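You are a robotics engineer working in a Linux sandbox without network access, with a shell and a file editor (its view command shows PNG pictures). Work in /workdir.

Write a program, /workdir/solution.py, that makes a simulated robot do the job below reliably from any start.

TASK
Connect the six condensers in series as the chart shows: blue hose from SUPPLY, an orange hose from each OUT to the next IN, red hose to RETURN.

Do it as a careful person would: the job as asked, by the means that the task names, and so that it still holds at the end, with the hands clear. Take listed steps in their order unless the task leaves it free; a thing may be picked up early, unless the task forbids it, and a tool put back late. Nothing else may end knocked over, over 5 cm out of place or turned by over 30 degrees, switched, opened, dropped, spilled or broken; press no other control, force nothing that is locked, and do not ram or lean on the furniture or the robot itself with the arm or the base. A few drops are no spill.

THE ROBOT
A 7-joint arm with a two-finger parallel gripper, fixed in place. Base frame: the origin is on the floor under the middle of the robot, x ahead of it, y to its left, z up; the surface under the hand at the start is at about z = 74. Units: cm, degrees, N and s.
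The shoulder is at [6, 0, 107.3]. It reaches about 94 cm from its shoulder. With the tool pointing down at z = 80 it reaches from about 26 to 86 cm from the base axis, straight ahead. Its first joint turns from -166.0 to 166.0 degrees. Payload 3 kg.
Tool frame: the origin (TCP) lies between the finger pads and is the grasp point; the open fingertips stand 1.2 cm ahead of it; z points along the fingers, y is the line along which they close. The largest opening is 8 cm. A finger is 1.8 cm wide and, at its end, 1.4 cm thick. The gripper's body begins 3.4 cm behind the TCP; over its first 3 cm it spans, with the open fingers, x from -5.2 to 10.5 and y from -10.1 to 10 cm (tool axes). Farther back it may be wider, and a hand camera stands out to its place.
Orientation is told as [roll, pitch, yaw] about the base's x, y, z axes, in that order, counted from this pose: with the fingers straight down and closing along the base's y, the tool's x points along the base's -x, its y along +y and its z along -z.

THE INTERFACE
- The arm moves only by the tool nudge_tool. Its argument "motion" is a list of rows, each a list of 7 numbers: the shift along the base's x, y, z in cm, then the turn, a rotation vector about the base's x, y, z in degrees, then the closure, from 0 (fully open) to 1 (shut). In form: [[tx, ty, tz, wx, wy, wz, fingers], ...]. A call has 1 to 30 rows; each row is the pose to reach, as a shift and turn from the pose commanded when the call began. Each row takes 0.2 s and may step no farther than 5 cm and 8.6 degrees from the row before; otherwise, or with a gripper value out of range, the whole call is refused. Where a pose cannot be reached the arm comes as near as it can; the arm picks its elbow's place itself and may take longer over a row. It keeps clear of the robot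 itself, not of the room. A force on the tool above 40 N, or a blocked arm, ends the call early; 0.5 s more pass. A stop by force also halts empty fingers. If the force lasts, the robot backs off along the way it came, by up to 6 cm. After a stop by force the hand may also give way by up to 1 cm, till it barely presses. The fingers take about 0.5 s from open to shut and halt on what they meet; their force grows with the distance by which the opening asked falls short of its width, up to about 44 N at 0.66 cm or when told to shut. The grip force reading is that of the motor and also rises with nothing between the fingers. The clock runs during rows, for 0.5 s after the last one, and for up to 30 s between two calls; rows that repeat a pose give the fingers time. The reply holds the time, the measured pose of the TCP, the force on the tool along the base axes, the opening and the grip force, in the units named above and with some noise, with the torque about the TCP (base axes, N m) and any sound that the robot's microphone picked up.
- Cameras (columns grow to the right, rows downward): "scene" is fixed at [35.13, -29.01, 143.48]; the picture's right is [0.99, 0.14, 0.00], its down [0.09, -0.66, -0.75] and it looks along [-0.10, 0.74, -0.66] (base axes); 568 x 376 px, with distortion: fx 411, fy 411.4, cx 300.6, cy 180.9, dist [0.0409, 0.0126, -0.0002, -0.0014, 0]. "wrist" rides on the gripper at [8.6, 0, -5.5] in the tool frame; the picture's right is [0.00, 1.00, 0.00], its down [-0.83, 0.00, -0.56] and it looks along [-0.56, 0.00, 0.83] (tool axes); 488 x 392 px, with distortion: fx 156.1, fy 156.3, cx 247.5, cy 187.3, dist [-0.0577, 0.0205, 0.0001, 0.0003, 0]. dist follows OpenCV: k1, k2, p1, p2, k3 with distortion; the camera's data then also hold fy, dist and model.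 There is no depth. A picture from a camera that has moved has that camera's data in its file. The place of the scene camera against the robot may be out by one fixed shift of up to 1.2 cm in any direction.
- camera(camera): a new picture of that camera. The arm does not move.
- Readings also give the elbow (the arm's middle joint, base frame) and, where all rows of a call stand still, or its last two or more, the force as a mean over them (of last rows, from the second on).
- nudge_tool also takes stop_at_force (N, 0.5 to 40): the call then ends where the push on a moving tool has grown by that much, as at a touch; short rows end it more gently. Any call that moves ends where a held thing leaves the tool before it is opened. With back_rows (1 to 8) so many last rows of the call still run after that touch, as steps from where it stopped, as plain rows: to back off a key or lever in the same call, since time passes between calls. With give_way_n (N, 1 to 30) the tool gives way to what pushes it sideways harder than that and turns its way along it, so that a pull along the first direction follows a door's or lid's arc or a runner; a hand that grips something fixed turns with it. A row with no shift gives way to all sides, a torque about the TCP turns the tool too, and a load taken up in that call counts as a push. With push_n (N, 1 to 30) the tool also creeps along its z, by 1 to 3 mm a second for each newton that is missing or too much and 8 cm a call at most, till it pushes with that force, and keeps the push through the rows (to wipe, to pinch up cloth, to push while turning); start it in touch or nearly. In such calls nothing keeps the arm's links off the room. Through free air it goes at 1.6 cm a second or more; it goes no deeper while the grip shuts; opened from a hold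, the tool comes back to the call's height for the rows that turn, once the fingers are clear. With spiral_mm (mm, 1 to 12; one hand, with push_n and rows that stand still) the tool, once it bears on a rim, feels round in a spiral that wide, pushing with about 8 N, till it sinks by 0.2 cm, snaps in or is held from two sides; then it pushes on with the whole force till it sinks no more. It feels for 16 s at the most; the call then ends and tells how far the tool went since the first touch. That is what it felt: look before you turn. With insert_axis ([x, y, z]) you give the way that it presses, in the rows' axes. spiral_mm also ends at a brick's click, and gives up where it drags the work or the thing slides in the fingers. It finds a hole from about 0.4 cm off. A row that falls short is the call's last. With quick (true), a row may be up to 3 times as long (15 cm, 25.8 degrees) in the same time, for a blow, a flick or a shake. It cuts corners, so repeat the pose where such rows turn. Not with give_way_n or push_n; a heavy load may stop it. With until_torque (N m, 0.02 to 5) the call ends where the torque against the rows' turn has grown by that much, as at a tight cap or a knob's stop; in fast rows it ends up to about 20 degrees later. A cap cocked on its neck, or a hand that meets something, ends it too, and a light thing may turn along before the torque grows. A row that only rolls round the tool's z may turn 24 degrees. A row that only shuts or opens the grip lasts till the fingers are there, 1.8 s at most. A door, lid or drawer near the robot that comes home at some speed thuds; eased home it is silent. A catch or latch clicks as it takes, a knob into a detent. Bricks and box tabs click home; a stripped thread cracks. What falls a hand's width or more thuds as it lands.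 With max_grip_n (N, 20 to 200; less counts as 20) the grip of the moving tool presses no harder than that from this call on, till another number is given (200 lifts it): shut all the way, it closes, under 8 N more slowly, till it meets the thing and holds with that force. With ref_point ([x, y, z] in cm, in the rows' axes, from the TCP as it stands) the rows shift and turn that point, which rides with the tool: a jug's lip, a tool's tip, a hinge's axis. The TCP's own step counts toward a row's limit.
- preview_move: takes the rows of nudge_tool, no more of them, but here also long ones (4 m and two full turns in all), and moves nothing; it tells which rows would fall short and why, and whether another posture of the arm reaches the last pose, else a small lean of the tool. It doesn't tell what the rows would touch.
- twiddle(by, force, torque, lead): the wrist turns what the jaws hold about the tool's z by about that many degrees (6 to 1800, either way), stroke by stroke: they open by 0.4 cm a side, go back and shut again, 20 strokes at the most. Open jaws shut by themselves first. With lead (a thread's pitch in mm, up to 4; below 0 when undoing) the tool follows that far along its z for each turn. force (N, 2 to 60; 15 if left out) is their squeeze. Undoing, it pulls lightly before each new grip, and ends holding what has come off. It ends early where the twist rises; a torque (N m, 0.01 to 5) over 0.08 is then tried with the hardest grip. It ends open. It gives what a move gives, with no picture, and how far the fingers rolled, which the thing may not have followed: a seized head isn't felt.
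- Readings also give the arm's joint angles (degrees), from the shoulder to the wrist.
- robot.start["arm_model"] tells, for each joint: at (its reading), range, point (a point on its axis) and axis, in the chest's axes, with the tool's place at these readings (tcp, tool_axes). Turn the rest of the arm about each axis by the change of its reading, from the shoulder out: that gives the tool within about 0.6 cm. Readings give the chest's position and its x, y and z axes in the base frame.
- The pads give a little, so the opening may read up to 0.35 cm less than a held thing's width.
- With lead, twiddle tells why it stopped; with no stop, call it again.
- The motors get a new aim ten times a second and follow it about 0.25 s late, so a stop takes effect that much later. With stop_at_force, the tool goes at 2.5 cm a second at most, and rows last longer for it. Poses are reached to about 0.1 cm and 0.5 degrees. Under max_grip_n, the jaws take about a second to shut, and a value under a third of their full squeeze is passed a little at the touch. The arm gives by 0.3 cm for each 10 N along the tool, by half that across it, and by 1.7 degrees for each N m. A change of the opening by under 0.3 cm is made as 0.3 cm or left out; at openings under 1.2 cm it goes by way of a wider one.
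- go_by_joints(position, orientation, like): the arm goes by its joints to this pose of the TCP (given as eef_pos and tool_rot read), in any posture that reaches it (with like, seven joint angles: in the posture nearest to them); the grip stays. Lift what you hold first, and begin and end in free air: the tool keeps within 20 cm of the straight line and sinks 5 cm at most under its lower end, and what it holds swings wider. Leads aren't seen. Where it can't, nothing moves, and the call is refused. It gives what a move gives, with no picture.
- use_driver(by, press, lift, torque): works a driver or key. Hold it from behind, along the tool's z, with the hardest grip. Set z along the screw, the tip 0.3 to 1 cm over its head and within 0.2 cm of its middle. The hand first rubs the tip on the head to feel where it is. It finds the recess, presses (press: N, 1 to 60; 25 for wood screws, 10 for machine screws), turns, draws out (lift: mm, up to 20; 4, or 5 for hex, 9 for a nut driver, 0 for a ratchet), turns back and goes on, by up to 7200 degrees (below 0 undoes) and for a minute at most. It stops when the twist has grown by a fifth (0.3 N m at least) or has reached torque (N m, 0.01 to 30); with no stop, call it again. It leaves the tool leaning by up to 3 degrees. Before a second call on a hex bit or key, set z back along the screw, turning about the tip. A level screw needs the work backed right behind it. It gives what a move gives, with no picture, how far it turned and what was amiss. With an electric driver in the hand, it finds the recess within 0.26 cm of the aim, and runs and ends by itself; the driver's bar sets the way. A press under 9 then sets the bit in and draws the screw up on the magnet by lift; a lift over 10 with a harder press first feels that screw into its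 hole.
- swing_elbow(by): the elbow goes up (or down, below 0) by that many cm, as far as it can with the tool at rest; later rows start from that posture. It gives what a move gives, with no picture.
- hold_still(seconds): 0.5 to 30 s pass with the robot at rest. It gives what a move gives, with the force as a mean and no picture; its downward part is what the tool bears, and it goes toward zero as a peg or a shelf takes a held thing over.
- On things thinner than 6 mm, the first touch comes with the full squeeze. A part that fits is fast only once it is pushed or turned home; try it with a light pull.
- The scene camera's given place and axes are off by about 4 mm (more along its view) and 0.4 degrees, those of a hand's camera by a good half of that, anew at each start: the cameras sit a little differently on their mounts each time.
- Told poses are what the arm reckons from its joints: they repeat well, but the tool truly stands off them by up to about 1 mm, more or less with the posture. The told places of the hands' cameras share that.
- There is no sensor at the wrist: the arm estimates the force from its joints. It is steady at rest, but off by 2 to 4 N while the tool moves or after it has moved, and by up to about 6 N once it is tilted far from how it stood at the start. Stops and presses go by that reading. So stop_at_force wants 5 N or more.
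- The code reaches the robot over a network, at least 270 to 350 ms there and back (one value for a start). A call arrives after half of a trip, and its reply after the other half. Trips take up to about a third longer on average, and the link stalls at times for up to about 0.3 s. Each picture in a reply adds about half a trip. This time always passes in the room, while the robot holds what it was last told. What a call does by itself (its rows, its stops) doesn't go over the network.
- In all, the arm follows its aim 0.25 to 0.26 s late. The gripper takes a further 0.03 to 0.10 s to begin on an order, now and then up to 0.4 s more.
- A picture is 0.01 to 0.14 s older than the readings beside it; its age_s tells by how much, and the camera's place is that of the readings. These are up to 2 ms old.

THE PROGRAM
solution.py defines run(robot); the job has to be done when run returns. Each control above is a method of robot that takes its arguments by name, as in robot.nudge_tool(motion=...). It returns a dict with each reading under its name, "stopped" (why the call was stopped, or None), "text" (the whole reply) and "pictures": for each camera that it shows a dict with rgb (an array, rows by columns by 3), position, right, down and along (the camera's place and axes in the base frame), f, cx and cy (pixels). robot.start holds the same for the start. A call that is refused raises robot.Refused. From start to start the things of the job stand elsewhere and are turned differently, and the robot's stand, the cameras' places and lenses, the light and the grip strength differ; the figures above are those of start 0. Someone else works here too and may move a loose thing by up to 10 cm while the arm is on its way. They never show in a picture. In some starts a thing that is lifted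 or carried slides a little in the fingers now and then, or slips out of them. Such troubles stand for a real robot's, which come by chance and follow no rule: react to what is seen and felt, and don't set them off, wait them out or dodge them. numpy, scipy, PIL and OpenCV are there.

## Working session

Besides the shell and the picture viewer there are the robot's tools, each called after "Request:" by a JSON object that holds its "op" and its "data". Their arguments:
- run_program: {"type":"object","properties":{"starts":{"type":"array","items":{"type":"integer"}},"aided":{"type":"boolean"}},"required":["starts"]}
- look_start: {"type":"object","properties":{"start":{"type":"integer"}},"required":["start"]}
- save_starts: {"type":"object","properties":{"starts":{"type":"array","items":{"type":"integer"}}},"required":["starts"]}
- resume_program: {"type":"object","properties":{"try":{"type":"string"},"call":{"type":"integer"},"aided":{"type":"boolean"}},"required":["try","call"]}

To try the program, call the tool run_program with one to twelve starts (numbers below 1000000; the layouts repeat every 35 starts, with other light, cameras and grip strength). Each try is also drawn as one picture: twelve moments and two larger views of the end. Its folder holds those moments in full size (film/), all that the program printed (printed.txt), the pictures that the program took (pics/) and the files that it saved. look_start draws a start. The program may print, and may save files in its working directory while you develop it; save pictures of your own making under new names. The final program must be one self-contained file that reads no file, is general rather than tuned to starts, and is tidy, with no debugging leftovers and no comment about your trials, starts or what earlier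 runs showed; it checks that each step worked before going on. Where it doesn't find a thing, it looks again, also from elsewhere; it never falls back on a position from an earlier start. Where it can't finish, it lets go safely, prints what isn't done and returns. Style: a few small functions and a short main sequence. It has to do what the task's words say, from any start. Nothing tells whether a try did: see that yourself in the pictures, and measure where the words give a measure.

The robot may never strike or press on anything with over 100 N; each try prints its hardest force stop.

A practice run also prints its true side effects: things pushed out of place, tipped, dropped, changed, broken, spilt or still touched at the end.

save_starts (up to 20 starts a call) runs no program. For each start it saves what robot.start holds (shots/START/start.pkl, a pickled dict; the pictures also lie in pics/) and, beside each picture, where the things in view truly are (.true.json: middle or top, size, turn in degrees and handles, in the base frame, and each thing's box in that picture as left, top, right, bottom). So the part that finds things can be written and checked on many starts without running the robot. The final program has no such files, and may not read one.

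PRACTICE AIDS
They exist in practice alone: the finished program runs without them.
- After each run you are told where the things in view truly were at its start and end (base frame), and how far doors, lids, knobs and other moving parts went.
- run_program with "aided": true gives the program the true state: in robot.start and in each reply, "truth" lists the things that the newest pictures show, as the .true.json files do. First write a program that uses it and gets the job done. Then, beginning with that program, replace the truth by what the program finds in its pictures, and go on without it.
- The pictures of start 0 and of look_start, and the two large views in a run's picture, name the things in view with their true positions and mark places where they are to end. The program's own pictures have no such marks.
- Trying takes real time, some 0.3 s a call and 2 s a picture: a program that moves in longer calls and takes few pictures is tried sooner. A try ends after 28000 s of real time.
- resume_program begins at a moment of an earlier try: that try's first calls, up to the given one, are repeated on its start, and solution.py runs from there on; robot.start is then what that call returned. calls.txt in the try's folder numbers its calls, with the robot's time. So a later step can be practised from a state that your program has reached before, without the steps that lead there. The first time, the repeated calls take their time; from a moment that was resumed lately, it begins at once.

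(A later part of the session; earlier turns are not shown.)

```bash
cd /workdir; ls; wc -l src/*; cat mk.sh; cat src/a_core.py src/b_arm.py
```

```text
base.py
benches.pkl
cl.py
ds.py
ds2.py
ds3.py
ds4.py
ds5.py
e1.py
e2.py
e3.py
e4.py
e5.py
e6.py
ef.py
ef2.py
ef3.py
ef4.py
ef5.py
ev.sh
exp1.py
hoses.pkl
hv.py
ih.py
inhand.pkl
kin.py
lib.py
m1.py
m2.py
m3.py
m4.py
mk.sh
off.py
ov.py
p.out
pb.py
pf.py
pics
ports.pkl
psets.pkl
pv.sh
runs
sheet.py
shots
sm.py
solution.py
src
src_015
src_016
src_017
start0
sv.py
sv2.py
t1.py
t10.py
t11.py
t12.pkl
t12.py
t13.py
t14.py
t15.py
t2.py
t3.py
t4.py
t5.py
t6.py
t7.py
t8.py
t9.py
tr.sh
v
z.py
  203 src/a_core.py
   95 src/b_arm.py
  279 src/c_see.py
  113 src/d_plan.py
  356 src/e_act.py
   30 src/z_debug.py
 1076 total
cat src/[a-y]_*.py src/z_debug.py > solution.py && python3 -c "import solution"
"""Connect six condensers in series: blue hose, five orange hoses, red hose."""
from collections import namedtuple
from itertools import combinations, product

import cv2
import numpy as np
from scipy.optimize import least_squares
from scipy.spatial import cKDTree
from scipy.spatial.transform import Rotation

UP = np.array([0.0, 0.0, 1.0])
TOOL_DOWN = np.diag([-1.0, 1.0, -1.0])
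TABLE = 74.0
PORT_HEIGHT = 4.8
PORTS = np.array([0] + [4.7 + 7 * k + d for k in range(6) for d in (0, 3.2)] + [47.6])
HOSE_LENGTH, STEP = 29.6, 0.78
LYING = 0.65 - PORT_HEIGHT
MANIFOLD = np.array([[-3, -3.1, -PORT_HEIGHT], [50.7, 2, 0]])
# Boxes that the hand keeps out of: manifold, table, base plate, condenser rack, chart, the neighbours' things.
SOLIDS = np.array([MANIFOLD, [[-99, -99, -99], [99, 99, -PORT_HEIGHT]], [[-3.5, -3.6, -9], [51.2, 12, -2.9]],
                   [[-3, 6, -9], [51, 14, 9.8]], [[-9, 16, -9], [60, 40, 35]],
                   [[-99, -24, -9], [-13.5, 0, -0.6]], [[-99, -30, -9], [-21, 40, 6]], [[73, -12, -9], [99, 40, 12]]])
POSTS = np.array([[[-0.6, -0.3, 0], [48.2, 0.3, 2.5]]])
TILTS = [44, 48, 51, 54, 38]
# Places at which to feel for a port, around the expected one.
POKES = np.array([(0, 0, 0), (0, -0.3, 0), (0, 0.3, 0), (0, -0.6, 0), (0, 0.6, 0), (0.3, 0, 0), (-0.3, 0, 0)])
ORANGE, RED, BLUE, WHITE, CLEAR = range(5)
HUES = {ORANGE: (61, 17), RED: (4, 22), BLUE: (-124, 18)}

# Points on a coupling: distance from the sleeve's middle toward the tip, radius, degrees from the camera's side.
FACES = np.array([(s, 0.65, a) for s in (-0.75, 0, 0.75) for a in (-42, 0, 42)] + [(-1.55, 0.42, 0), (-2.3, 0.3, 0), (-2.8, 0, 0)])
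SIDES = np.array([(s, r, a) for s, r in ((-0.8, 0.65), (-0.3, 0.65), (0.3, 0.65), (0.8, 0.65), (-1.55, 0.42), (1.6, 0.22), (-2.3, 0.3))
                  for a in (-90, 90)])
RIMS = np.array([(s, 0.65, a) for s in (1.1, -1.1) for a in (-50, 50)] + [(-1.9, 0.3, 0)])
SLEEVE = np.array([(s, 0.62, a) for a in (-35, 0, 35) for s in np.linspace(-0.8, 0.8, 5)])
CUE_WEIGHTS = np.r_[[1] * 9, 2, 2, 1.5, [1] * 8, [0.5] * 6, [1.5] * 5]
# Its exact outline: flanks (distance, offset across), steps (the same, outer and inner radius), the round tip.
FLANKS = np.array([(s, side * r) for side in (-1, 1) for s, r in (
    (-1.7, 0.41), (-1.37, 0.46), (-0.8, 0.605), (-0.4, 0.605), (0.3, 0.605), (0.6, 0.605), (0.9, 0.605), (1.35, 0.27), (1.65, 0.27))])
STEPS = np.array([(s, side * x, outer, inner) for side in (-1, 1) for s, outer, inner, offsets in (
    (1.07, 0.605, 0.27, (0.08, 0.4, 0.5)), (-1.07, 0.605, 0.5, (0.11, 0.33, 0.54)), (-1.93, 0.37, 0.3, (0.07, 0.2))) for x in offsets])
TIP = np.array([(np.sin(a), np.cos(a)) for a in np.radians([-45, -15, 15, 45])])

Coupling = namedtuple("Coupling", "colour centre axis score")
Hose = namedtuple("Hose", "colour ends line")
Grasp = namedtuple("Grasp", "cost point frame way opening on_table")


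def unit(v):
    v = np.asarray(v, float)
    return v / np.maximum(np.linalg.norm(v, axis=-1, keepdims=True), 1e-9)


def ramp(x, zero, one):
    return np.clip((x - zero) / (one - zero), 0, 1)


def turn(axis, degrees):
    return Rotation.from_rotvec(unit(axis) * degrees, degrees=True).as_matrix()


def angle(a, b):
    return np.degrees(np.arccos(np.clip(np.sum(unit(a) * unit(b), -1), -1, 1)))


class Bench:
    """The manifold's frame: x along the ports from SUPPLY, y toward the condensers, z up from their faces."""

    def __init__(self, origin, yaw):
        self.origin, self.yaw, self.axes = np.array(origin, float), yaw, turn(UP, yaw)

    def to_base(self, points):
        return np.asarray(points) @ self.axes.T + self.origin

    def from_base(self, points):
        return (np.asarray(points) - self.origin) @ self.axes


class View:
    """A picture with its camera; `mount` corrects the told place, `bench` sets the frame."""

    def __init__(self, picture, bench=None, mount=np.zeros(6)):
        self.picture = picture
        self.rgb = cv2.GaussianBlur(picture["rgb"].astype(np.float32), (0, 0), 0.5)
        self.log = np.log(picture["rgb"].astype(np.float32) + 10)
        tint = self.log[:300] - self.log[:300].mean(2, keepdims=True)
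        self.log -= np.median(tint.reshape(-1, 3), 0)
        self.place(bench, mount)
        r, g, b = cv2.split(cv2.GaussianBlur(self.log, (0, 0), 0.5))
        hue, strength = np.degrees(np.arctan2(g - b, r - g)), np.hypot(g - b, r - g)
        paints = [ramp(strength, 0.2, 0.55) * ramp(abs(hue - mid), span, span - 7) for mid, span in HUES.values()]
        white = ramp(strength, 0.35, 0.15) * ramp(g - np.median(g[:300]), -0.7, -0.1)
        self.paint = np.dstack(paints + [white, np.ones_like(g)]).astype(np.float32)

    def hide_hand(self, at, frame, gap):
        """Mark the part of the picture that the gripper covers."""
        clear = np.ones(self.log.shape[:2], np.uint8)
        parts = [[(x, y, z) for x in (-3, 2.7) for y in (-10, -5, 0, 5, 10) for z in (-3.4, -4)]]
        for side in (-1, 1):
            parts.append([(x, side * (gap / 2 + y), z) for x in (-1.05, 1.05)
                          for y, z in ((-0.1, 1.3), (1.5, 1.3), (0.3, -3.4), (2.9, -2), (2.9, -3.4))])
        for part in parts:
            cv2.fillConvexPoly(clear, cv2.convexHull(self.pixels(at + np.array(part) @ frame.T).astype(np.int32)), 0)
        self.paint *= clear[..., None]
        return self

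    def place(self, bench, mount):
        told = np.array([self.picture[k] for k in ("right", "down", "along")], float)
        self.axes = Rotation.from_rotvec(mount[3:], degrees=True).as_matrix() @ told
        self.eye = self.picture["position"] + mount[:3] @ told
        if bench is not None:
            self.axes, self.eye = self.axes @ bench.axes, bench.from_base(self.eye)
        return self

    def pixels(self, points):
        p = self.picture
        k1, k2, p1, p2, k3 = p.get("dist", np.zeros(5))
        c = ((points - self.eye) @ self.axes.T).astype(points.dtype)
        depth = np.maximum(c[..., 2], 0.3 * np.hypot(c[..., 0], c[..., 1]) + 1e-6)
        x, y = c[..., 0] / depth, c[..., 1] / depth
        r = x * x + y * y
        gain = 1 + r * (k1 + r * (k2 + r * k3))
        return np.stack([p["f"] * (x * gain + 2 * p1 * x * y + p2 * (r + 2 * x * x)) + p["cx"],
                         p.get("fy", p["f"]) * (y * gain + p1 * (r + 2 * y * y) + 2 * p2 * x * y) + p["cy"]], -1)

    def sample(self, image, points):
        """The image's values where the points show; zero outside the picture."""
        at = self.pixels(points).astype(np.float32).reshape(-1, 2)
        rows = np.pad(at, ((0, 1024 - len(at) % 1024), (0, 0))).reshape(-1, 1024, 2)
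        got = cv2.remap(image, rows, None, cv2.INTER_LINEAR)
        return got.reshape(-1, *image.shape[2:])[:len(at)].reshape(*points.shape[:-1], *image.shape[2:])


def plane(xs, ys, z):
    x, y = np.meshgrid(xs, ys)
    return np.dstack([x, y, np.full(x.shape, float(z))])


def find_manifold(pictures):
    """Rough frame of the blue bar with its seven red ports, or None."""
    cells = np.arange(-100, 100, 0.4)
    top = plane(cells, cells, TABLE + PORT_HEIGHT)
    blue = red = 0
    for view in map(View, pictures):
        r, g, b = cv2.split(view.log)
        bluish = view.sample(np.clip((b - r) / 0.5, 0, 1), top)
        warm = view.sample(r - g, top)
        spots = cv2.GaussianBlur(warm, (0, 0), 1.2) - cv2.GaussianBlur(warm, (0, 0), 4)
        blue, red = np.maximum(blue, bluish), red + np.clip(spots / 0.3, -1, 1) * cv2.blur(bluish, (11, 11))
    x, y = np.meshgrid(*[np.arange(-75, 76) * 0.4] * 2)
    best = (0.0, None)
    for yaw in np.arange(-180, 180, 1.5):
        along, back = turn(UP, yaw).T[:2]
        u, n = x * along[0] + y * along[1], x * back[0] + y * back[1]
        bar = (abs(u) < 26.8) & (abs(n + 0.6) < 2.5)
        rim = (abs(u) < 30) & (abs(n + 0.6) < 7) & ~bar
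        dots = np.hypot(abs(u[..., None] + PORTS[-1] / 2 - PORTS[[2, 4, 6, 8, 10, 12, 13]]).min(-1), n) < 0.6
        score = np.maximum(cv2.filter2D(blue, -1, bar / bar.sum() - rim / rim.sum()), 0)
        score *= cv2.filter2D(red, -1, dots / dots.sum()) * (top @ back > 30) * (np.hypot(*top.T[:2]).T < 95)
        at = np.unravel_index(score.argmax(), score.shape)
        if score[at] > best[0]:
            best = (score[at], Bench(top[at] - PORTS[-1] / 2 * along, yaw))
    note('manifold score', best[0])  # DEBUG
    return best[1] if best[0] > 0.05 else None


def spot_port(view, port, reach):
    """The pixel at which a port's ring shows, sought within `reach` of its expected place, or None."""
    step = 0.05
    ring = np.hypot(*np.meshgrid(*[np.arange(-27, 28) * step] * 2))
    pattern = (ring < 1.06) * (1.0 if port % 2 == 0 and port or port == 13 else 0.6)
    pattern[(ring > 0.92) & (ring < 1.06)], pattern[ring < 0.28] = 1.1, 0
    cells = np.arange(-27 - int(reach / step), 28 + int(reach / step)) * step
    patch = view.sample(view.picture["rgb"][..., 0].astype(np.float32), plane(PORTS[port] + cells, cells, 0))
    match = cv2.matchTemplate(patch, cv2.GaussianBlur(pattern.astype(np.float32), (0, 0), 1.6), cv2.TM_CCOEFF_NORMED)
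    i, j = np.unravel_index(match.argmax(), match.shape)
    if match[i, j] < 0.8 or patch.min() == 0 or not (0 < i < len(match) - 1 and 0 < j < len(match) - 1):
        return None
    peak = [(m[0] - m[2]) / (2 * (m[0] - 2 * m[1] + m[2]) - 1e-9) for m in (match[i, j - 1:j + 2], match[i - 1:i + 2, j])]
    return view.pixels(np.array([PORTS[port] + cells[j + 27] + peak[0] * step, cells[i + 27] + peak[1] * step, 0]))


def calibrate(views, bench):
    """Fit the manifold's frame and the wrist camera's true mount to the port rings in all views."""
    x = np.r_[bench.origin, bench.yaw, np.zeros(6)]
    for reach in (1.5, 0.6, 0.3):
        seen = []
        for view in views:
            view.place(Bench(x[:3], x[3]), x[4:])
            spots = {k: spot_port(view, k, reach) for k in range(14) if np.linalg.norm([PORTS[k], 0, 0] - view.eye) < 30}
            spots = {k: s for k, s in spots.items() if s is not None}
            if spots:
                seen.append((view, np.outer(PORTS[list(spots)], [1, 0, 0]), np.array(list(spots.values()))))
        if sum(len(s[1]) for s in seen) < 2 * len(views):
            return None

        def misfit(x):
            errors = [(v.place(Bench(x[:3], x[3]), x[4:]).pixels(p) - s).ravel() for v, p, s in seen]
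            return np.concatenate(errors + [x[4:] / 0.25 * 0.3])

        x = least_squares(misfit, x, loss="soft_l1", f_scale=0.5).x
    note('calib', [len(s[1]) for s in seen], x.round(3).tolist(), 'rms', np.sqrt(np.mean(misfit(x)[:-6] ** 2)).round(3))  # DEBUG
    return Bench(x[:3], x[3]), x[4:]


def hand_frame(pitch, yaw=0.0):
    """Tool axes in the bench frame, camera on the robot's side; pitch > 0 points the fingers away from the robot."""
    return turn(UP, yaw) @ turn([1, 0, 0], pitch) @ np.array([[0.0, -1, 0], [-1, 0, 0], [0, 0, -1]])


class Arm:
    """The robot, driven in the bench frame."""

    def __init__(self, robot, bench):
        self.robot, self.bench, self.mount, self.reply = robot, bench, np.zeros(6), robot.start
        self.opening, self.clicks, self.pops = robot.start["finger_gap"], 0, 0

    @property
    def at(self):
        return self.bench.from_base(self.reply["eef_pos"])

    @property
    def frame(self):
        return self.bench.axes.T @ Rotation.from_euler("xyz", self.reply["tool_rot"], degrees=True).as_matrix() @ TOOL_DOWN

    @property
    def gap(self):
        return self.reply["finger_gap"]

    def rows(self, start, poses):
        grip = float(np.clip(1 - self.opening / 8, 0, 1))
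        return [[*map(float, self.bench.axes @ (p - start[0])),
                 *map(float, self.bench.axes @ Rotation.from_matrix(r @ start[1].T).as_rotvec(degrees=True)), grip] for p, r in poses]

    def go(self, *stops, opening=None, step=3.5, rest=0, **options):
        """Move through stops, each a point or a (point, frame) pair; True if nothing stopped the move."""
        self.opening = self.opening if opening is None else opening
        path = [(self.at, self.frame)]
        for stop in stops or [self.at]:
            (p0, r0), (p1, r1) = path[-1], stop if isinstance(stop, tuple) else (stop, path[-1][1])
            spin = Rotation.from_matrix(r1 @ r0.T).as_rotvec()
            count = int(max(np.linalg.norm(p1 - p0) / step, np.degrees(np.linalg.norm(spin)) / 7.5)) + 1
            path += [(p0 + (p1 - p0) * s, Rotation.from_rotvec(spin * s).as_matrix() @ r0)
                     for s in np.arange(1, count + 1) / count]
        path += path[-1:] * rest
        for first in range(0, len(path) - 1, 30):
            self.reply = self.robot.nudge_tool(motion=self.rows(path[first], path[first + 1:first + 31]), **options)
            self.listen(self.reply)
            trace(self, path[-1])  # DEBUG
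            if self.reply["stopped"]:
                return False
        return True

    def listen(self, reply):
        """Count the clicks of couplings that go home and the pops of those that come out."""
        self.clicks += str(reply.get("heard")).count("snap")
        self.pops += str(reply.get("heard")).count("pop")

    def reaches(self, *poses):
        reply = self.robot.preview_move(motion=self.rows((self.at, self.frame), poses))
        note('short', reply['text'][:150]) if "would fall short" in reply else None  # DEBUG
        return "would fall short" not in reply

    def travel(self, point, frame, **options):
        """Go to a pose by way of the free air in front of the manifold."""
        point = np.array(point, float)
        lane = [np.array([p[0], min(p[1], -13), max(p[2], 12)]) for p in (self.at, point)]
        if np.linalg.norm(point - self.at) < 12 and angle(frame[:, 2], self.frame[:, 2]) < 40:
            return self.go((point, frame), **options)
        return self.go(lane[0], (lane[1], frame), point, **options)

    def lower_elbow(self):
        """Swing the elbow out to the side, where the wrist can tilt far enough over the near ports."""
        point = self.bench.to_base([24, -14, 16])
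        bearing = np.degrees(np.arctan2(point[1], point[0] - 6))
        side = 1 if bearing < 30 else -1
        self.travel([24, -14, 16], hand_frame(0))
        turned = Rotation.from_matrix(self.bench.axes @ hand_frame(0) @ TOOL_DOWN).as_euler("xyz", degrees=True)
        for share in (0.5, 1.0):
            swing = side * share
            like = [bearing + 85 * swing, 62 * share, -85 * swing, 125, 68 * swing, 70, bearing - self.bench.yaw - 90 - 42 * swing]
            try:
                self.reply = self.robot.go_by_joints(position=point.tolist(), orientation=turned.tolist(), like=like)
            except self.robot.Refused as e:
                note('refused', e)  # DEBUG
                continue
            trace(self, (self.at, self.frame))  # DEBUG

    def look(self, hide_hand=True):
        shot = self.robot.camera(camera="wrist")
        self.listen(shot)
        keep(self, shot)  # DEBUG
        view = View(shot["pictures"]["wrist"], self.bench, self.mount)
        return view.hide_hand(self.at, self.frame, self.gap) if hide_hand else view

    def look_from(self, point, frame, **options):
        self.go((np.array(point, float), frame), rest=1, **options)
        return self.look()
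```

```bash
cd /workdir; cat src/c_see.py
```

```text
def directions(count):
    """Unit vectors spread evenly over the sphere."""
    k = np.arange(count) + 0.5
    z, spin = 1 - 2 * k / count, k * np.pi * (3 - 5 ** 0.5)
    return np.c_[np.sqrt(1 - z * z) * np.cos(spin), np.sqrt(1 - z * z) * np.sin(spin), z]


def behind_manifold(points, eye):
    """Whether the manifold's body hides the points from the eye."""
    ends = (MANIFOLD[:, None] + [[[0.1]], [[-0.1]]] - eye) / (points.reshape(-1, 3) - eye + 1e-9)
    enter, leave = ends.min(0).max(1), ends.max(0).min(1)
    return ((enter < leave) & (enter < 1) & (leave > 0)).reshape(points.shape[:-1])


def hose_likeness(views, colour, points):
    """0..1: how well the points show the hose's colour in all views that see them."""
    total = seen = 0
    for view in views:
        paint = view.sample(view.paint[..., [colour, CLEAR]], points)
        weight = paint[..., 1] * ~behind_manifold(points, view.eye)
        total, seen = total + weight * np.log(0.08 + 0.92 * paint[..., 0]), seen + weight
    return np.exp((total + np.log(0.1) * np.maximum(2 - seen, 0)) / np.maximum(seen, 2))


def coupling_score(views, colour, centres, axes, blur):
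    """0..1: how well couplings at these poses match the views, by their colours and outlines."""
    total = seen = 0
    for view in views:
        sight = unit(view.eye - centres)
        facing = np.sum(sight * axes, 1, keepdims=True)
        across = unit(np.cross(axes, sight))
        toward, upward = np.cross(across, axes), np.cross(sight, across)

        def at(rows, flip=1):
            s, r, a = rows[:, 0], rows[:, 1], np.radians(rows[:, 2])
            return (centres[:, None] + s[:, None] * axes[:, None] + (r * np.sin(a))[:, None] * across[:, None]
                    + (r * np.cos(a) * flip)[..., None] * toward[:, None])

        def contrast(points, normal):
            step = view.sample(view.log, points + blur * normal[:, None]) - view.sample(view.log, points - blur * normal[:, None])
            return np.tanh(np.linalg.norm(step, axis=-1) / 0.7)

        paint = view.sample(view.paint, at(FACES))
        sleeve = paint[:, :9, WHITE if colour == ORANGE else colour]
        side, rim = contrast(at(SIDES), across), contrast(at(RIMS, np.where(facing * RIMS[:, 0] > 0, -1, 1)), upward)
        cues = np.c_[sleeve, 1 - paint[:, 9, :3].sum(1).clip(0, 1), paint[:, 10:, colour], side, rim]
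        rough = view.sample(view.log, at(SLEEVE)).reshape(-1, 3, 5, 3).std(2).mean((1, 2))
        match = np.log(0.05 + 0.95 * cues) @ CUE_WEIGHTS / CUE_WEIGHTS.sum() - 0.5 / blur * np.clip(rough - 0.03, 0, 0.2)
        weight = paint[..., CLEAR].min(1) * ~behind_manifold(centres, view.eye) * (1.05 - facing[:, 0] ** 2)
        weight *= np.minimum(20 / np.linalg.norm(view.eye - centres, axis=1), 2) ** 2
        total, seen = total + weight * match, seen + weight
    return np.exp((total + np.log(0.1) * 0.1) / (seen + 0.1))


def outline_score(views, centres, axes, blur):
    """How sharp the views' edges are along the outlines of couplings at these poses; `blur` is in pixels."""
    total = seen = 0
    for view in views:
        sight = view.eye - centres
        distance = np.linalg.norm(sight, axis=1)
        across = unit(np.cross(axes, sight))
        toward, upward = np.cross(across, axes), unit(np.cross(sight, across))
        s, x, outer, inner = STEPS.T
        shown = (np.sum(sight * axes, 1, keepdims=True) - s) * s > 0
        front = np.sqrt(outer ** 2 - x ** 2)
        depth = np.where(shown, np.where(abs(x) < inner, np.sqrt(abs(inner ** 2 - x ** 2)), -front), front)
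        tip = TIP[:, :1] * across[:, None] + TIP[:, 1:] * upward[:, None]
        plane_axes = np.stack([axes, across], 1)
        points = centres[:, None] + np.concatenate([FLANKS @ plane_axes, STEPS[:, :2] @ plane_axes + depth[..., None] * toward[:, None],
                                                    1.75 * axes[:, None] + 0.27 * tip], 1)
        normals = np.concatenate([across[:, None].repeat(len(FLANKS), 1), upward[:, None].repeat(len(STEPS), 1), tip], 1)
        normals *= (blur * distance / view.picture["f"])[:, None, None]
        edges = np.linalg.norm(view.sample(view.rgb, points + normals) - view.sample(view.rgb, points - normals), axis=-1)
        middle = centres.mean(0, keepdims=True)
        weight = view.sample(view.paint, middle + [[-1.5], [0], [1.5]] * axes.mean(0))[:, CLEAR].min() * ~behind_manifold(middle, view.eye)[0]
        weight /= distance.mean() ** 2
        total, seen = total + weight * np.log1p(edges / 15).mean(1), seen + weight
    return total / (seen + 1e-9)


def nearest(views, point):
    """The views that show the point, without those from much farther off."""
    ranges = np.array([np.linalg.norm(view.eye - point) + 1000 * (view.sample(view.paint, point[None])[0, CLEAR] == 0) for view in views])
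    return [view for view, far in zip(views, ranges) if far <= max(1.7 * ranges.min(), min(np.sort(ranges)[:4][-1], 40))]


def climb(score, guess, freedom, rounds):
    """The best-scoring pose near the guess; each row of `freedom` is a likely change of its centre and axis."""
    random = np.random.default_rng(0)
    mean, cov = np.zeros(len(freedom)), np.eye(len(freedom))
    for k in range(rounds):
        tries = random.multivariate_normal(mean, cov, 200)
        poses = np.r_[guess.centre, guess.axis] + tries @ freedom
        scores = score(poses[:, :3], unit(poses[:, 3:]), k)
        best = tries[np.argsort(scores)[-24:]]
        mean, cov = best.mean(0), 0.25 * cov + 0.9 * np.cov(best.T)
    return Coupling(guess.colour, guess.centre + mean @ freedom[:, :3], unit(guess.axis + mean @ freedom[:, 3:]), scores.max())


def fit_coupling(views, guess, freedom=np.diag([0.3, 0.3, 0.3, 0.15, 0.15, 0.15])):
    """The pose near the guess that matches a coupling's colours best."""
    views = nearest(views, guess.centre)
    return climb(lambda centres, axes, _: coupling_score(views, guess.colour, centres, axes, 0.15), guess, freedom, 9)


def refine(views, guess, freedom=np.diag([0.15, 0.15, 0.15, 0.1, 0.1, 0.1])):
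    """The pose near the guess at which the outline fits best."""
    views = nearest(views, guess.centre)
    best = climb(lambda centres, axes, k: outline_score(views, centres, axes, max(0.8, 2 - 0.4 * k)), guess, freedom, 14)
    return best._replace(score=guess.score)


def hose_cells(views, colour, low, high, likeness):
    """The points of a grid within a box at which the views show a hose of this colour."""
    grid = np.stack(np.meshgrid(*[np.arange(a, b, 0.35, dtype=np.float32) for a, b in zip(low, high)]), -1).reshape(-1, 3)
    grid = grid[sum(view.sample(view.paint[..., colour].copy(), grid) for view in views) > 1]
    return grid[hose_likeness(views, colour, grid) > likeness]


def find_couplings(views, colour, low, high, known=(), ways=directions(120)):
    """The couplings within a box that point roughly along one of `ways`, best first, but for the known ones."""
    ends = hose_cells(views, colour, low, high, 0.4)
    ends, axes = np.repeat(ends, len(ways), 0), np.tile(ways.astype(np.float32), (len(ends), 1))
    for offset, wanted in ((-1.0, True), (0.75, False)):
        keep = (hose_likeness(views, colour, ends + offset * axes) > 0.35) == wanted
        ends, axes = ends[keep], axes[keep]
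    centres = ends + 2.2 * axes
    keep = (room_clearance(centres, SOLIDS[:3]) > 0.2) & (hose_likeness(views, WHITE if colour == ORANGE else colour, centres) > 0.35)
    centres, axes = centres[keep], axes[keep]
    score = coupling_score(views, colour, centres, axes, 0.28)
    found = list(known)
    for _ in range(30):
        for end in found:
            score[(np.linalg.norm(centres - end.centre, axis=1) < 1.25) & (axes @ end.axis > 0)] = 0
        if score.max(initial=0) < 0.18:
            break
        k = score.argmax()
        end = fit_coupling(views, Coupling(colour, centres[k], axes[k], 0))
        note('found', colour, f1(end.centre, 1), f1(end.axis, 1), f1(end.score)) if end.score > 0.42 else None  # DEBUG
        score[np.linalg.norm(centres - centres[k], axis=1) < 0.9] = 0
        if end.score > 0.48:
            found.append(refine(views, end))
    found.sort(key=lambda c: -c.score)
    return [c for k, c in enumerate(found) if c.score < 1 and all(np.linalg.norm(c.centre - o.centre) > 1.15 for o in found[:k])]


def find_strands(views, colour, low, high, known):
    """Stretches of hose within a box and away from the known points, as couplings that lie along them."""
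    points, ways = hose_cells(views, colour, low, high, 0.6), directions(120)[60:]
    points = points[cKDTree(np.vstack([known, 999 * UP])).query(points)[0] > 1.6]
    fit = np.mean([hose_likeness(views, colour, points[:, None] + along * ways) for along in np.arange(-2, 2.1, 0.8)], 0)
    strands = []
    for k in np.argsort(-fit.max(1, initial=0)):
        if fit[k].max() > 0.6 and all(np.linalg.norm(points[k] - strand.centre) > 1.5 for strand in strands):
            strands.append(Coupling(colour, points[k].astype(float), ways[fit[k].argmax()], fit[k].max()))
    return strands[:25]


def follow_hose(views, start, length):
    """Beam search along the hose from a coupling: the likeliest centre lines of this length and their scores."""
    bends = directions(300)[:30]
    lines, ways, scores = (start.centre - 1.9 * start.axis)[None, None], -start.axis[None], np.zeros(1)
    for _ in range(round(length / STEP)):
        side = unit(np.cross(ways, [0.31, 0.12, 0.94]))
        turned = (bends @ np.stack([side, np.cross(ways, side), ways], 1)).reshape(-1, 3)
        parent = np.repeat(np.arange(len(ways)), len(bends))
        points = lines[parent, -1] + STEP * turned
        total = scores[parent] + np.log(hose_likeness(views, start.colour, points)) - 3 * (1 - np.tile(bends[:, 2], len(ways)))
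        total -= 3 * (points[:, 2] < -PORT_HEIGHT) + 3 * (np.linalg.norm(lines[parent, :-6] - points[:, None], axis=2) < 0.45).any(1)
        order = np.argsort(-total)
        cells = np.round(np.c_[points / 0.45, turned / 0.6])[order].astype(int) @ 1000 ** np.arange(6)
        keep = order[np.sort(np.unique(cells, return_index=True)[1])[:200]]
        lines, ways, scores = np.concatenate([lines[parent[keep]], points[keep, None]], 1), turned[keep], total[keep]
    return lines, scores


def meet(one, other):
    """How well two traced halves of a hose meet (0 is perfect, below that worse), and their joint centre line."""
    (a, score_a), (b, score_b) = one, other
    miss = np.linalg.norm(a[:, None, -1] - b[:, -1], axis=2)
    kink = 1 + unit(a[:, -1] - a[:, -2]) @ unit(b[:, -1] - b[:, -2]).T
    fit = score_a[:, None] + score_b - 2 * miss ** 2 - 8 * kink
    m, n = np.unravel_index(fit.argmax(), fit.shape)
    return fit[m, n] * STEP / HOSE_LENGTH, np.vstack([a[m], b[n, ::-1]])


def join_ends(views, ends):
    """Hoses from couplings of one colour: two ends belong together where their halves of the hose meet."""
    halves = [follow_hose(views, end, HOSE_LENGTH / 2) for end in ends]
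    pairs = [(*meet(halves[i], halves[j]), i, j) for i, j in combinations(range(len(ends)), 2)]
    hoses, single = [], set(range(len(ends)))
    for fit, line, i, j in sorted(pairs, key=lambda p: -p[0]):
        near = np.linalg.norm(ends[i].centre - ends[j].centre) < 6.5
        if (fit > (-2.5 if near else -1.0) or ends[i].colour != ORANGE) and {i, j} <= single:
            hoses.append(Hose(ends[i].colour, [ends[i], ends[j]], line))
            single -= {i, j}
            note('pair', f1(ends[i].centre, 1), f1(ends[j].centre, 1), f1(fit))  # DEBUG
    return hoses + [Hose(ends[i].colour, [ends[i]], follow_hose(views, ends[i], HOSE_LENGTH)[0][0]) for i in single]


def free_ends(views, fixed, posts):
    """Couplings that may be the other end of the hose in port `fixed`, likeliest first."""
    first, u = seated(fixed), PORTS[fixed]
    half, ranked = follow_hose(views, first, HOSE_LENGTH / 2), []
    for ways in np.split(directions(120)[::-1], [40]):
        for end in find_couplings(views, first.colour, [u - 12, -12, -4.7], [u + 13, 6, 7], posts, ways):
            hanging = end.axis[2] < -0.55 and -3.7 < end.centre[2] < 4
            if end.score > (0.5 if hanging else 0.6) and min(np.linalg.norm(end.centre - post.centre) for post in posts) > 1.3:
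                fit, _ = meet(half, follow_hose(views, end, HOSE_LENGTH / 2))
                note('candidate', f1(end.centre - [u, 0, 0], 1), f1(end.axis, 1), f1(end.score), f1(fit), hanging or fit > -0.7)  # DEBUG
                if hanging or fit > -0.7:
                    ranked.append((end.score + 0.03 * max(fit, -3), end))
        if any(end.score > 0.58 for _, end in ranked):
            break
    return [end for _, end in sorted(ranked, key=lambda item: -item[0])]


def look_closer(view, views, target, way):
    """The coupling's pose with a close view added, or None if it is no longer there."""
    slack = np.eye(3) - 0.7 * np.outer(way, way)
    near = fit_coupling([view], target, np.kron(np.diag([0.15, 0.05]), slack))
    seen = refine([view, *views], target)
    note('close', f1(target.centre), f1(target.axis), '->', f1(seen.centre), f1(seen.axis), f1(near.centre), f1(near.score))  # DEBUG
    if near.score < min(target.score - 0.2, 0.6):
        return None
    return seen if angle(near.centre - view.eye, seen.centre - view.eye) < 2 else near


def in_hand(views, at, frame, held, trust):
    """The held coupling's pose in the tool frame, as the views show it; `trust` weighs the pose believed so far."""
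    for view in views:
        view.eye, view.axes = views[-1].eye, views[-1].axes
    guess, side = held._replace(centre=at + frame @ held.centre, axis=frame @ held.axis), frame[:, 1]
    normal = np.cross(side, guess.axis)

    def score(centres, axes, k):
        off = centres - guess.centre
        surprise = np.log1p(np.c_[off @ guess.axis / 0.3, off @ normal / 0.25, axes @ normal / 0.1] ** 2).sum(1) + (off @ side / 0.2) ** 2
        return (outline_score(views, centres, axes, max(0.8, 1.4 - 0.3 * k))
                + 0.7 * coupling_score(views, held.colour, centres, axes, 0.15) - trust * surprise)

    tries = np.array(list(product(np.arange(-1.2, 1.21, 0.1), np.arange(-0.6, 1.01, 0.2), np.radians(range(-20, 21, 5)))))
    centres, axes = guess.centre + tries[:, :2] @ [guess.axis, normal], unit(guess.axis + tries[:, 2:] * normal)
    k = score(centres, axes, 0).argmax()
    freedom = np.block([[np.array([0.12 * guess.axis, 0.2 * normal, 0.1 * side]), np.zeros((3, 3))], [np.zeros(3), 0.08 * normal]])
    best = climb(score, guess._replace(centre=centres[k], axis=axes[k]), freedom, 9)
    seen = held._replace(centre=(best.centre - at) @ frame, axis=best.axis @ frame)
    note('in hand', f1(held.centre), f1(held.axis), '->', f1(seen.centre), f1(pitch_of(seen)), len(views) + trust)  # DEBUG
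    return seen


def port_shift(view, near):
    """How far the ports stand from where they were expected, as this view shows the free ones around `near`."""
    spots = {k: spot_port(view, k, 0.6) for k in range(14) if abs(PORTS[k] - PORTS[near]) < 15}
    spots = {k: s for k, s in spots.items() if s is not None}
    points, pixels = np.outer(PORTS[list(spots)], [1, 0, 0]), np.reshape(list(spots.values()), (-1, 2))
    fit = least_squares(lambda d: np.r_[(view.pixels(points + d) - pixels).ravel(), d * 2], np.zeros(3), loss="soft_l1", f_scale=0.4)
    note('ports', list(spots), f1(fit.x), f1(np.sqrt(np.mean(fit.fun ** 2))))  # DEBUG
    return fit.x


def seated(port):
    """The coupling that belongs in a port, as it stands when it has clicked home."""
    return Coupling(BLUE if port < 2 else ORANGE if port < 12 else RED, np.array([PORTS[port], 0, 1.1]), -UP, 1)


def port_state(views, port):
    """True if a coupling is seen to sit all the way down in the port, False if not, None if the views don't tell."""
    views = nearest(views, seated(port).centre)
    fit = fit_coupling(views, seated(port), np.diag([0.06, 0.06, 0.35, 0.03, 0.03, 0]))
    fit = refine(views, fit, np.diag([0.06, 0.06, 0.15, 0.03, 0.03, 0]))
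    off = fit.centre - seated(port).centre
    hole = any(spot_port(view, port, 0.3) is not None for view in views)
    note('seat', port, f1(off), hole, f1(fit.score))  # DEBUG
    if fit.score > (0.58 if hole else 0.45) and np.linalg.norm(off) < 0.3:
        return True
    return False if hole or fit.score > 0.55 and off[2] > 0.45 else None
```

```bash
cd /workdir; cat src/d_plan.py
```

```text
def hand_points(opening):
    """Points on the outside of the hand and wrist, in the tool frame."""
    fingers = [(x, side * (opening / 2 + y), z) for x in (-0.9, 0.9) for side in (-1, 1)
               for y, z in ((0, 1.2), (1.4, 1.2), (1.6, 0), (0, 0), (2.5, -3))]
    body = [(x * side, y, z) for x, z in ((2.6, -3.7), (2.9, -7), (3.2, -10)) for side in (-1, 1) for y in range(-10, 11, 2)]
    box = list(product([-5.2], (-3, 0, 3), (-4.8, -6.5, -8.3)))
    camera = [(x, y, z) for x, z in ((5, -6), (7.1, -6.2), (9.5, -5.2), (11, -7.1), (9, -8.5)) for y in (-1.3, 1.3)]
    wrist = [(r * np.cos(a), r * np.sin(a), z) for r, z in ((4.5, -11), (5, -15), (6, -20), (6, -25)) for a in np.arange(12) * np.pi / 6]
    return np.array(fingers + body + box + camera + wrist)


def room_clearance(points, solids=SOLIDS):
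    """Distance from each point to the table and what stands on it, below zero inside."""
    beyond = np.maximum(solids[:, 0] - points[..., None, :], points[..., None, :] - solids[:, 1])
    return (np.linalg.norm(np.maximum(beyond, 0), axis=-1) + np.minimum(beyond.max(-1), 0)).min(-1)


def hose_balls(hoses, own=None):
    """Hoses and their couplings as rows of x, y, z, radius and how much it matters to touch them."""
    lines = [(*point, 0.3, 0.15 if hose is own else 1) for hose in hoses for point in hose.line]
    ends = [(*(end.centre + along * end.axis), radius, 1) for hose in hoses for end in hose.ends
            for along, radius in ((-1.5, 0.42), (-0.7, 0.65), (0, 0.65), (0.7, 0.65), (1.7, 0.25))]
    return np.reshape(lines + ends, (-1, 5))


def post_balls(ports):
    """Plugged couplings with the stiff start of their hoses, as obstacles."""
    return hose_balls([Hose(post.colour, [post], post.centre + np.outer([2.5, 3.3], UP)) for post in map(seated, ports)])


def crowding(grasp, balls):
    """How deeply the fingers would run into hoses on their way in, or pinch them, plus a little for the hand's body."""
    way = np.arange(0, 3, 0.6)[:, None, None] * grasp.way
    x, y, z = np.moveaxis((balls[:, :3] - grasp.point + way) @ grasp.frame, -1, 0)
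    depth = np.minimum.reduce([0.9 - abs(x), 1.2 - z, z + 3.4, grasp.opening / 2 + 1.4 - 0.25 * np.minimum(z - 1.2, 0) - abs(y)]) + balls[:, 3]
    between = abs(y) + balls[:, 3] < grasp.opening / 2
    depth[1:][between[1:]] = -1
    pressed = (z[0] < -3.4) & (z[0] > -10) & (abs(x[0]) < 3.5) & (abs(y[0]) < 10)
    return (np.clip(depth + 0.15, 0, 1) * balls[:, 4]).max(initial=0) + 0.004 * pressed.sum()


def plan_grasps(target, balls, tilts, back=0.65, rolls=range(-90, 91, 15)):
    """Ways to take a coupling with the fingers at these angles to its axis, best first."""
    own = np.linalg.norm(np.cross(balls[:, :3] - target.centre, target.axis), axis=1) < 0.5
    balls = balls[~(own & (abs((balls[:, :3] - target.centre) @ target.axis + 0.5) < 3))]
    natural = -UP + np.array([0, 0.6, 0]) * abs(target.axis[2])
    first = unit(natural - (natural @ target.axis) * target.axis)
    grasps = []
    for roll, tilt in product(rolls, tilts):
        way = turn(target.axis, roll) @ first
        sin, cos = np.sin(np.radians(tilt)), np.cos(np.radians(tilt))
        z, x = target.axis * cos + way * sin, target.axis * sin - way * cos
        frame, edge = np.c_[x, np.cross(z, x), z], 1.2 * sin + 0.9 * abs(cos)
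        for depth in (1.2, 0.9, 0.6):
            point = target.centre - back * target.axis + (depth - edge) * way
            hand = point + hand_points(2.6) @ frame.T
            room = np.r_[room_clearance(hand[:20]), room_clearance(hand[20:], np.vstack([SOLIDS, POSTS]))]
            if room[:20].min() > -0.3 * (depth < 0.7) + 0.15 * (depth > 0.7) and room[20:].min() > 0.6:
                break
        else:
            continue
        cost = (abs(roll) / 90) ** 2 + 0.2 * (1.2 - depth) + 0.1 * tilts.index(tilt) + 0.3 * ramp(room[20:].min(), 1.5, 0.6)
        cost += ramp(angle(z, -UP), 50, 70) + ramp(abs(np.degrees(np.arctan2(frame[1, 1], -frame[0, 1]))), 40, 140)
        for opening, shift in ((2.6, 0), (2.0, 0), (2.4, -0.35), (2.4, 0.35)):
            grasp = Grasp(0, point + shift * frame[:, 1], frame, way, opening, depth < 0.7)
            grasps.append(grasp._replace(cost=cost + 0.1 * (opening < 2.5) + 4 * crowding(grasp, balls)))
    return sorted(grasps, key=lambda g: g.cost)


def left_end(hose):
    """The coupling that has its partner on its right when its tip points at the robot."""
    if len(hose.ends) == 2 and np.cross(hose.ends[0].axis + hose.ends[1].axis, hose.ends[1].centre - hose.ends[0].centre)[2] < 0:
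        return hose.ends[1]
    return hose.ends[0]


def pinches(places, balls):
    """Grasps by which a hose could be carried, best first; `places` pairs a cost with a coupling or a stretch of hose."""
    found = []
    for cost, place in places:
        place = place._replace(axis=place.axis * (-1 if place.axis[1] + place.axis[2] > 0.5 else 1))
        grasps = plan_grasps(place, balls, [90, 75, 60, 45], 0, (0, -20, 20))
        found += [(grasp._replace(cost=grasp.cost + cost), place) for grasp in grasps[:1]]
    return sorted(found, key=lambda item: item[0].cost)


def handles(hose, balls):
    """Grasps by which a hose on the table could be dragged, best first, each with the place that it takes."""
    places = [(0.2 * (end is not left_end(hose)), end) for end in hose.ends]
    for k in range(2, len(hose.line) - 2, 2):
        tangent = unit(hose.line[k - 1] - hose.line[k + 1])
        if abs(tangent[2]) < 0.5:
            places.append((1.2 + 0.08 * min(k, len(hose.line) - k), Coupling(hose.colour, hose.line[k] + [0, 0, 0.3], tangent, 0)))
    return pinches(places, balls)


def free_place(hose, end, others, avoid):
    """The turn about one coupling and the shift that lay the hose where that coupling is easy to take."""
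    heading = np.degrees(np.arctan2(end.axis[0], -end.axis[1]))
    shape, taken = (hose_balls([hose])[:, :3] - end.centre) * [1, 1, 0], cKDTree(np.vstack([hose_balls(others)[:, :2], [999, 999]]))
    best = (np.inf,)
    for new, u, n in product(range(-45, 46, 15), np.arange(0, 54, 1.5), (-16.5, -18, -20, -22)):
        spin, goal = turn(UP, new - heading), np.array([u, n, end.centre[2]])
        points = shape @ spin.T + goal
        cost = 3 * ramp(taken.query(goal[:2])[0], 3.8, 1.5) + 0.12 * ramp(taken.query(points[:, :2])[0], 2.5, 0.5).sum()
        cost += 0.3 * (ramp(points[:, 1], -6, -3) + ramp(points[:, 1], -24, -26) + ramp(abs(points[:, 0] - 26), 33, 36)).sum()
        cost += 0.05 * np.linalg.norm(goal - end.centre) + 0.004 * abs(new - heading) + 0.012 * abs(new) + 0.1 * max(n - end.centre[1], 0)
        cost += sum(ramp(np.linalg.norm(goal - spot), 8, 3) for spot in avoid)
        best = min(best, (cost, new - heading, *(goal - end.centre)))
    note('free place', f1(best))  # DEBUG
    return turn(UP, best[1]), np.array(best[2:])
```

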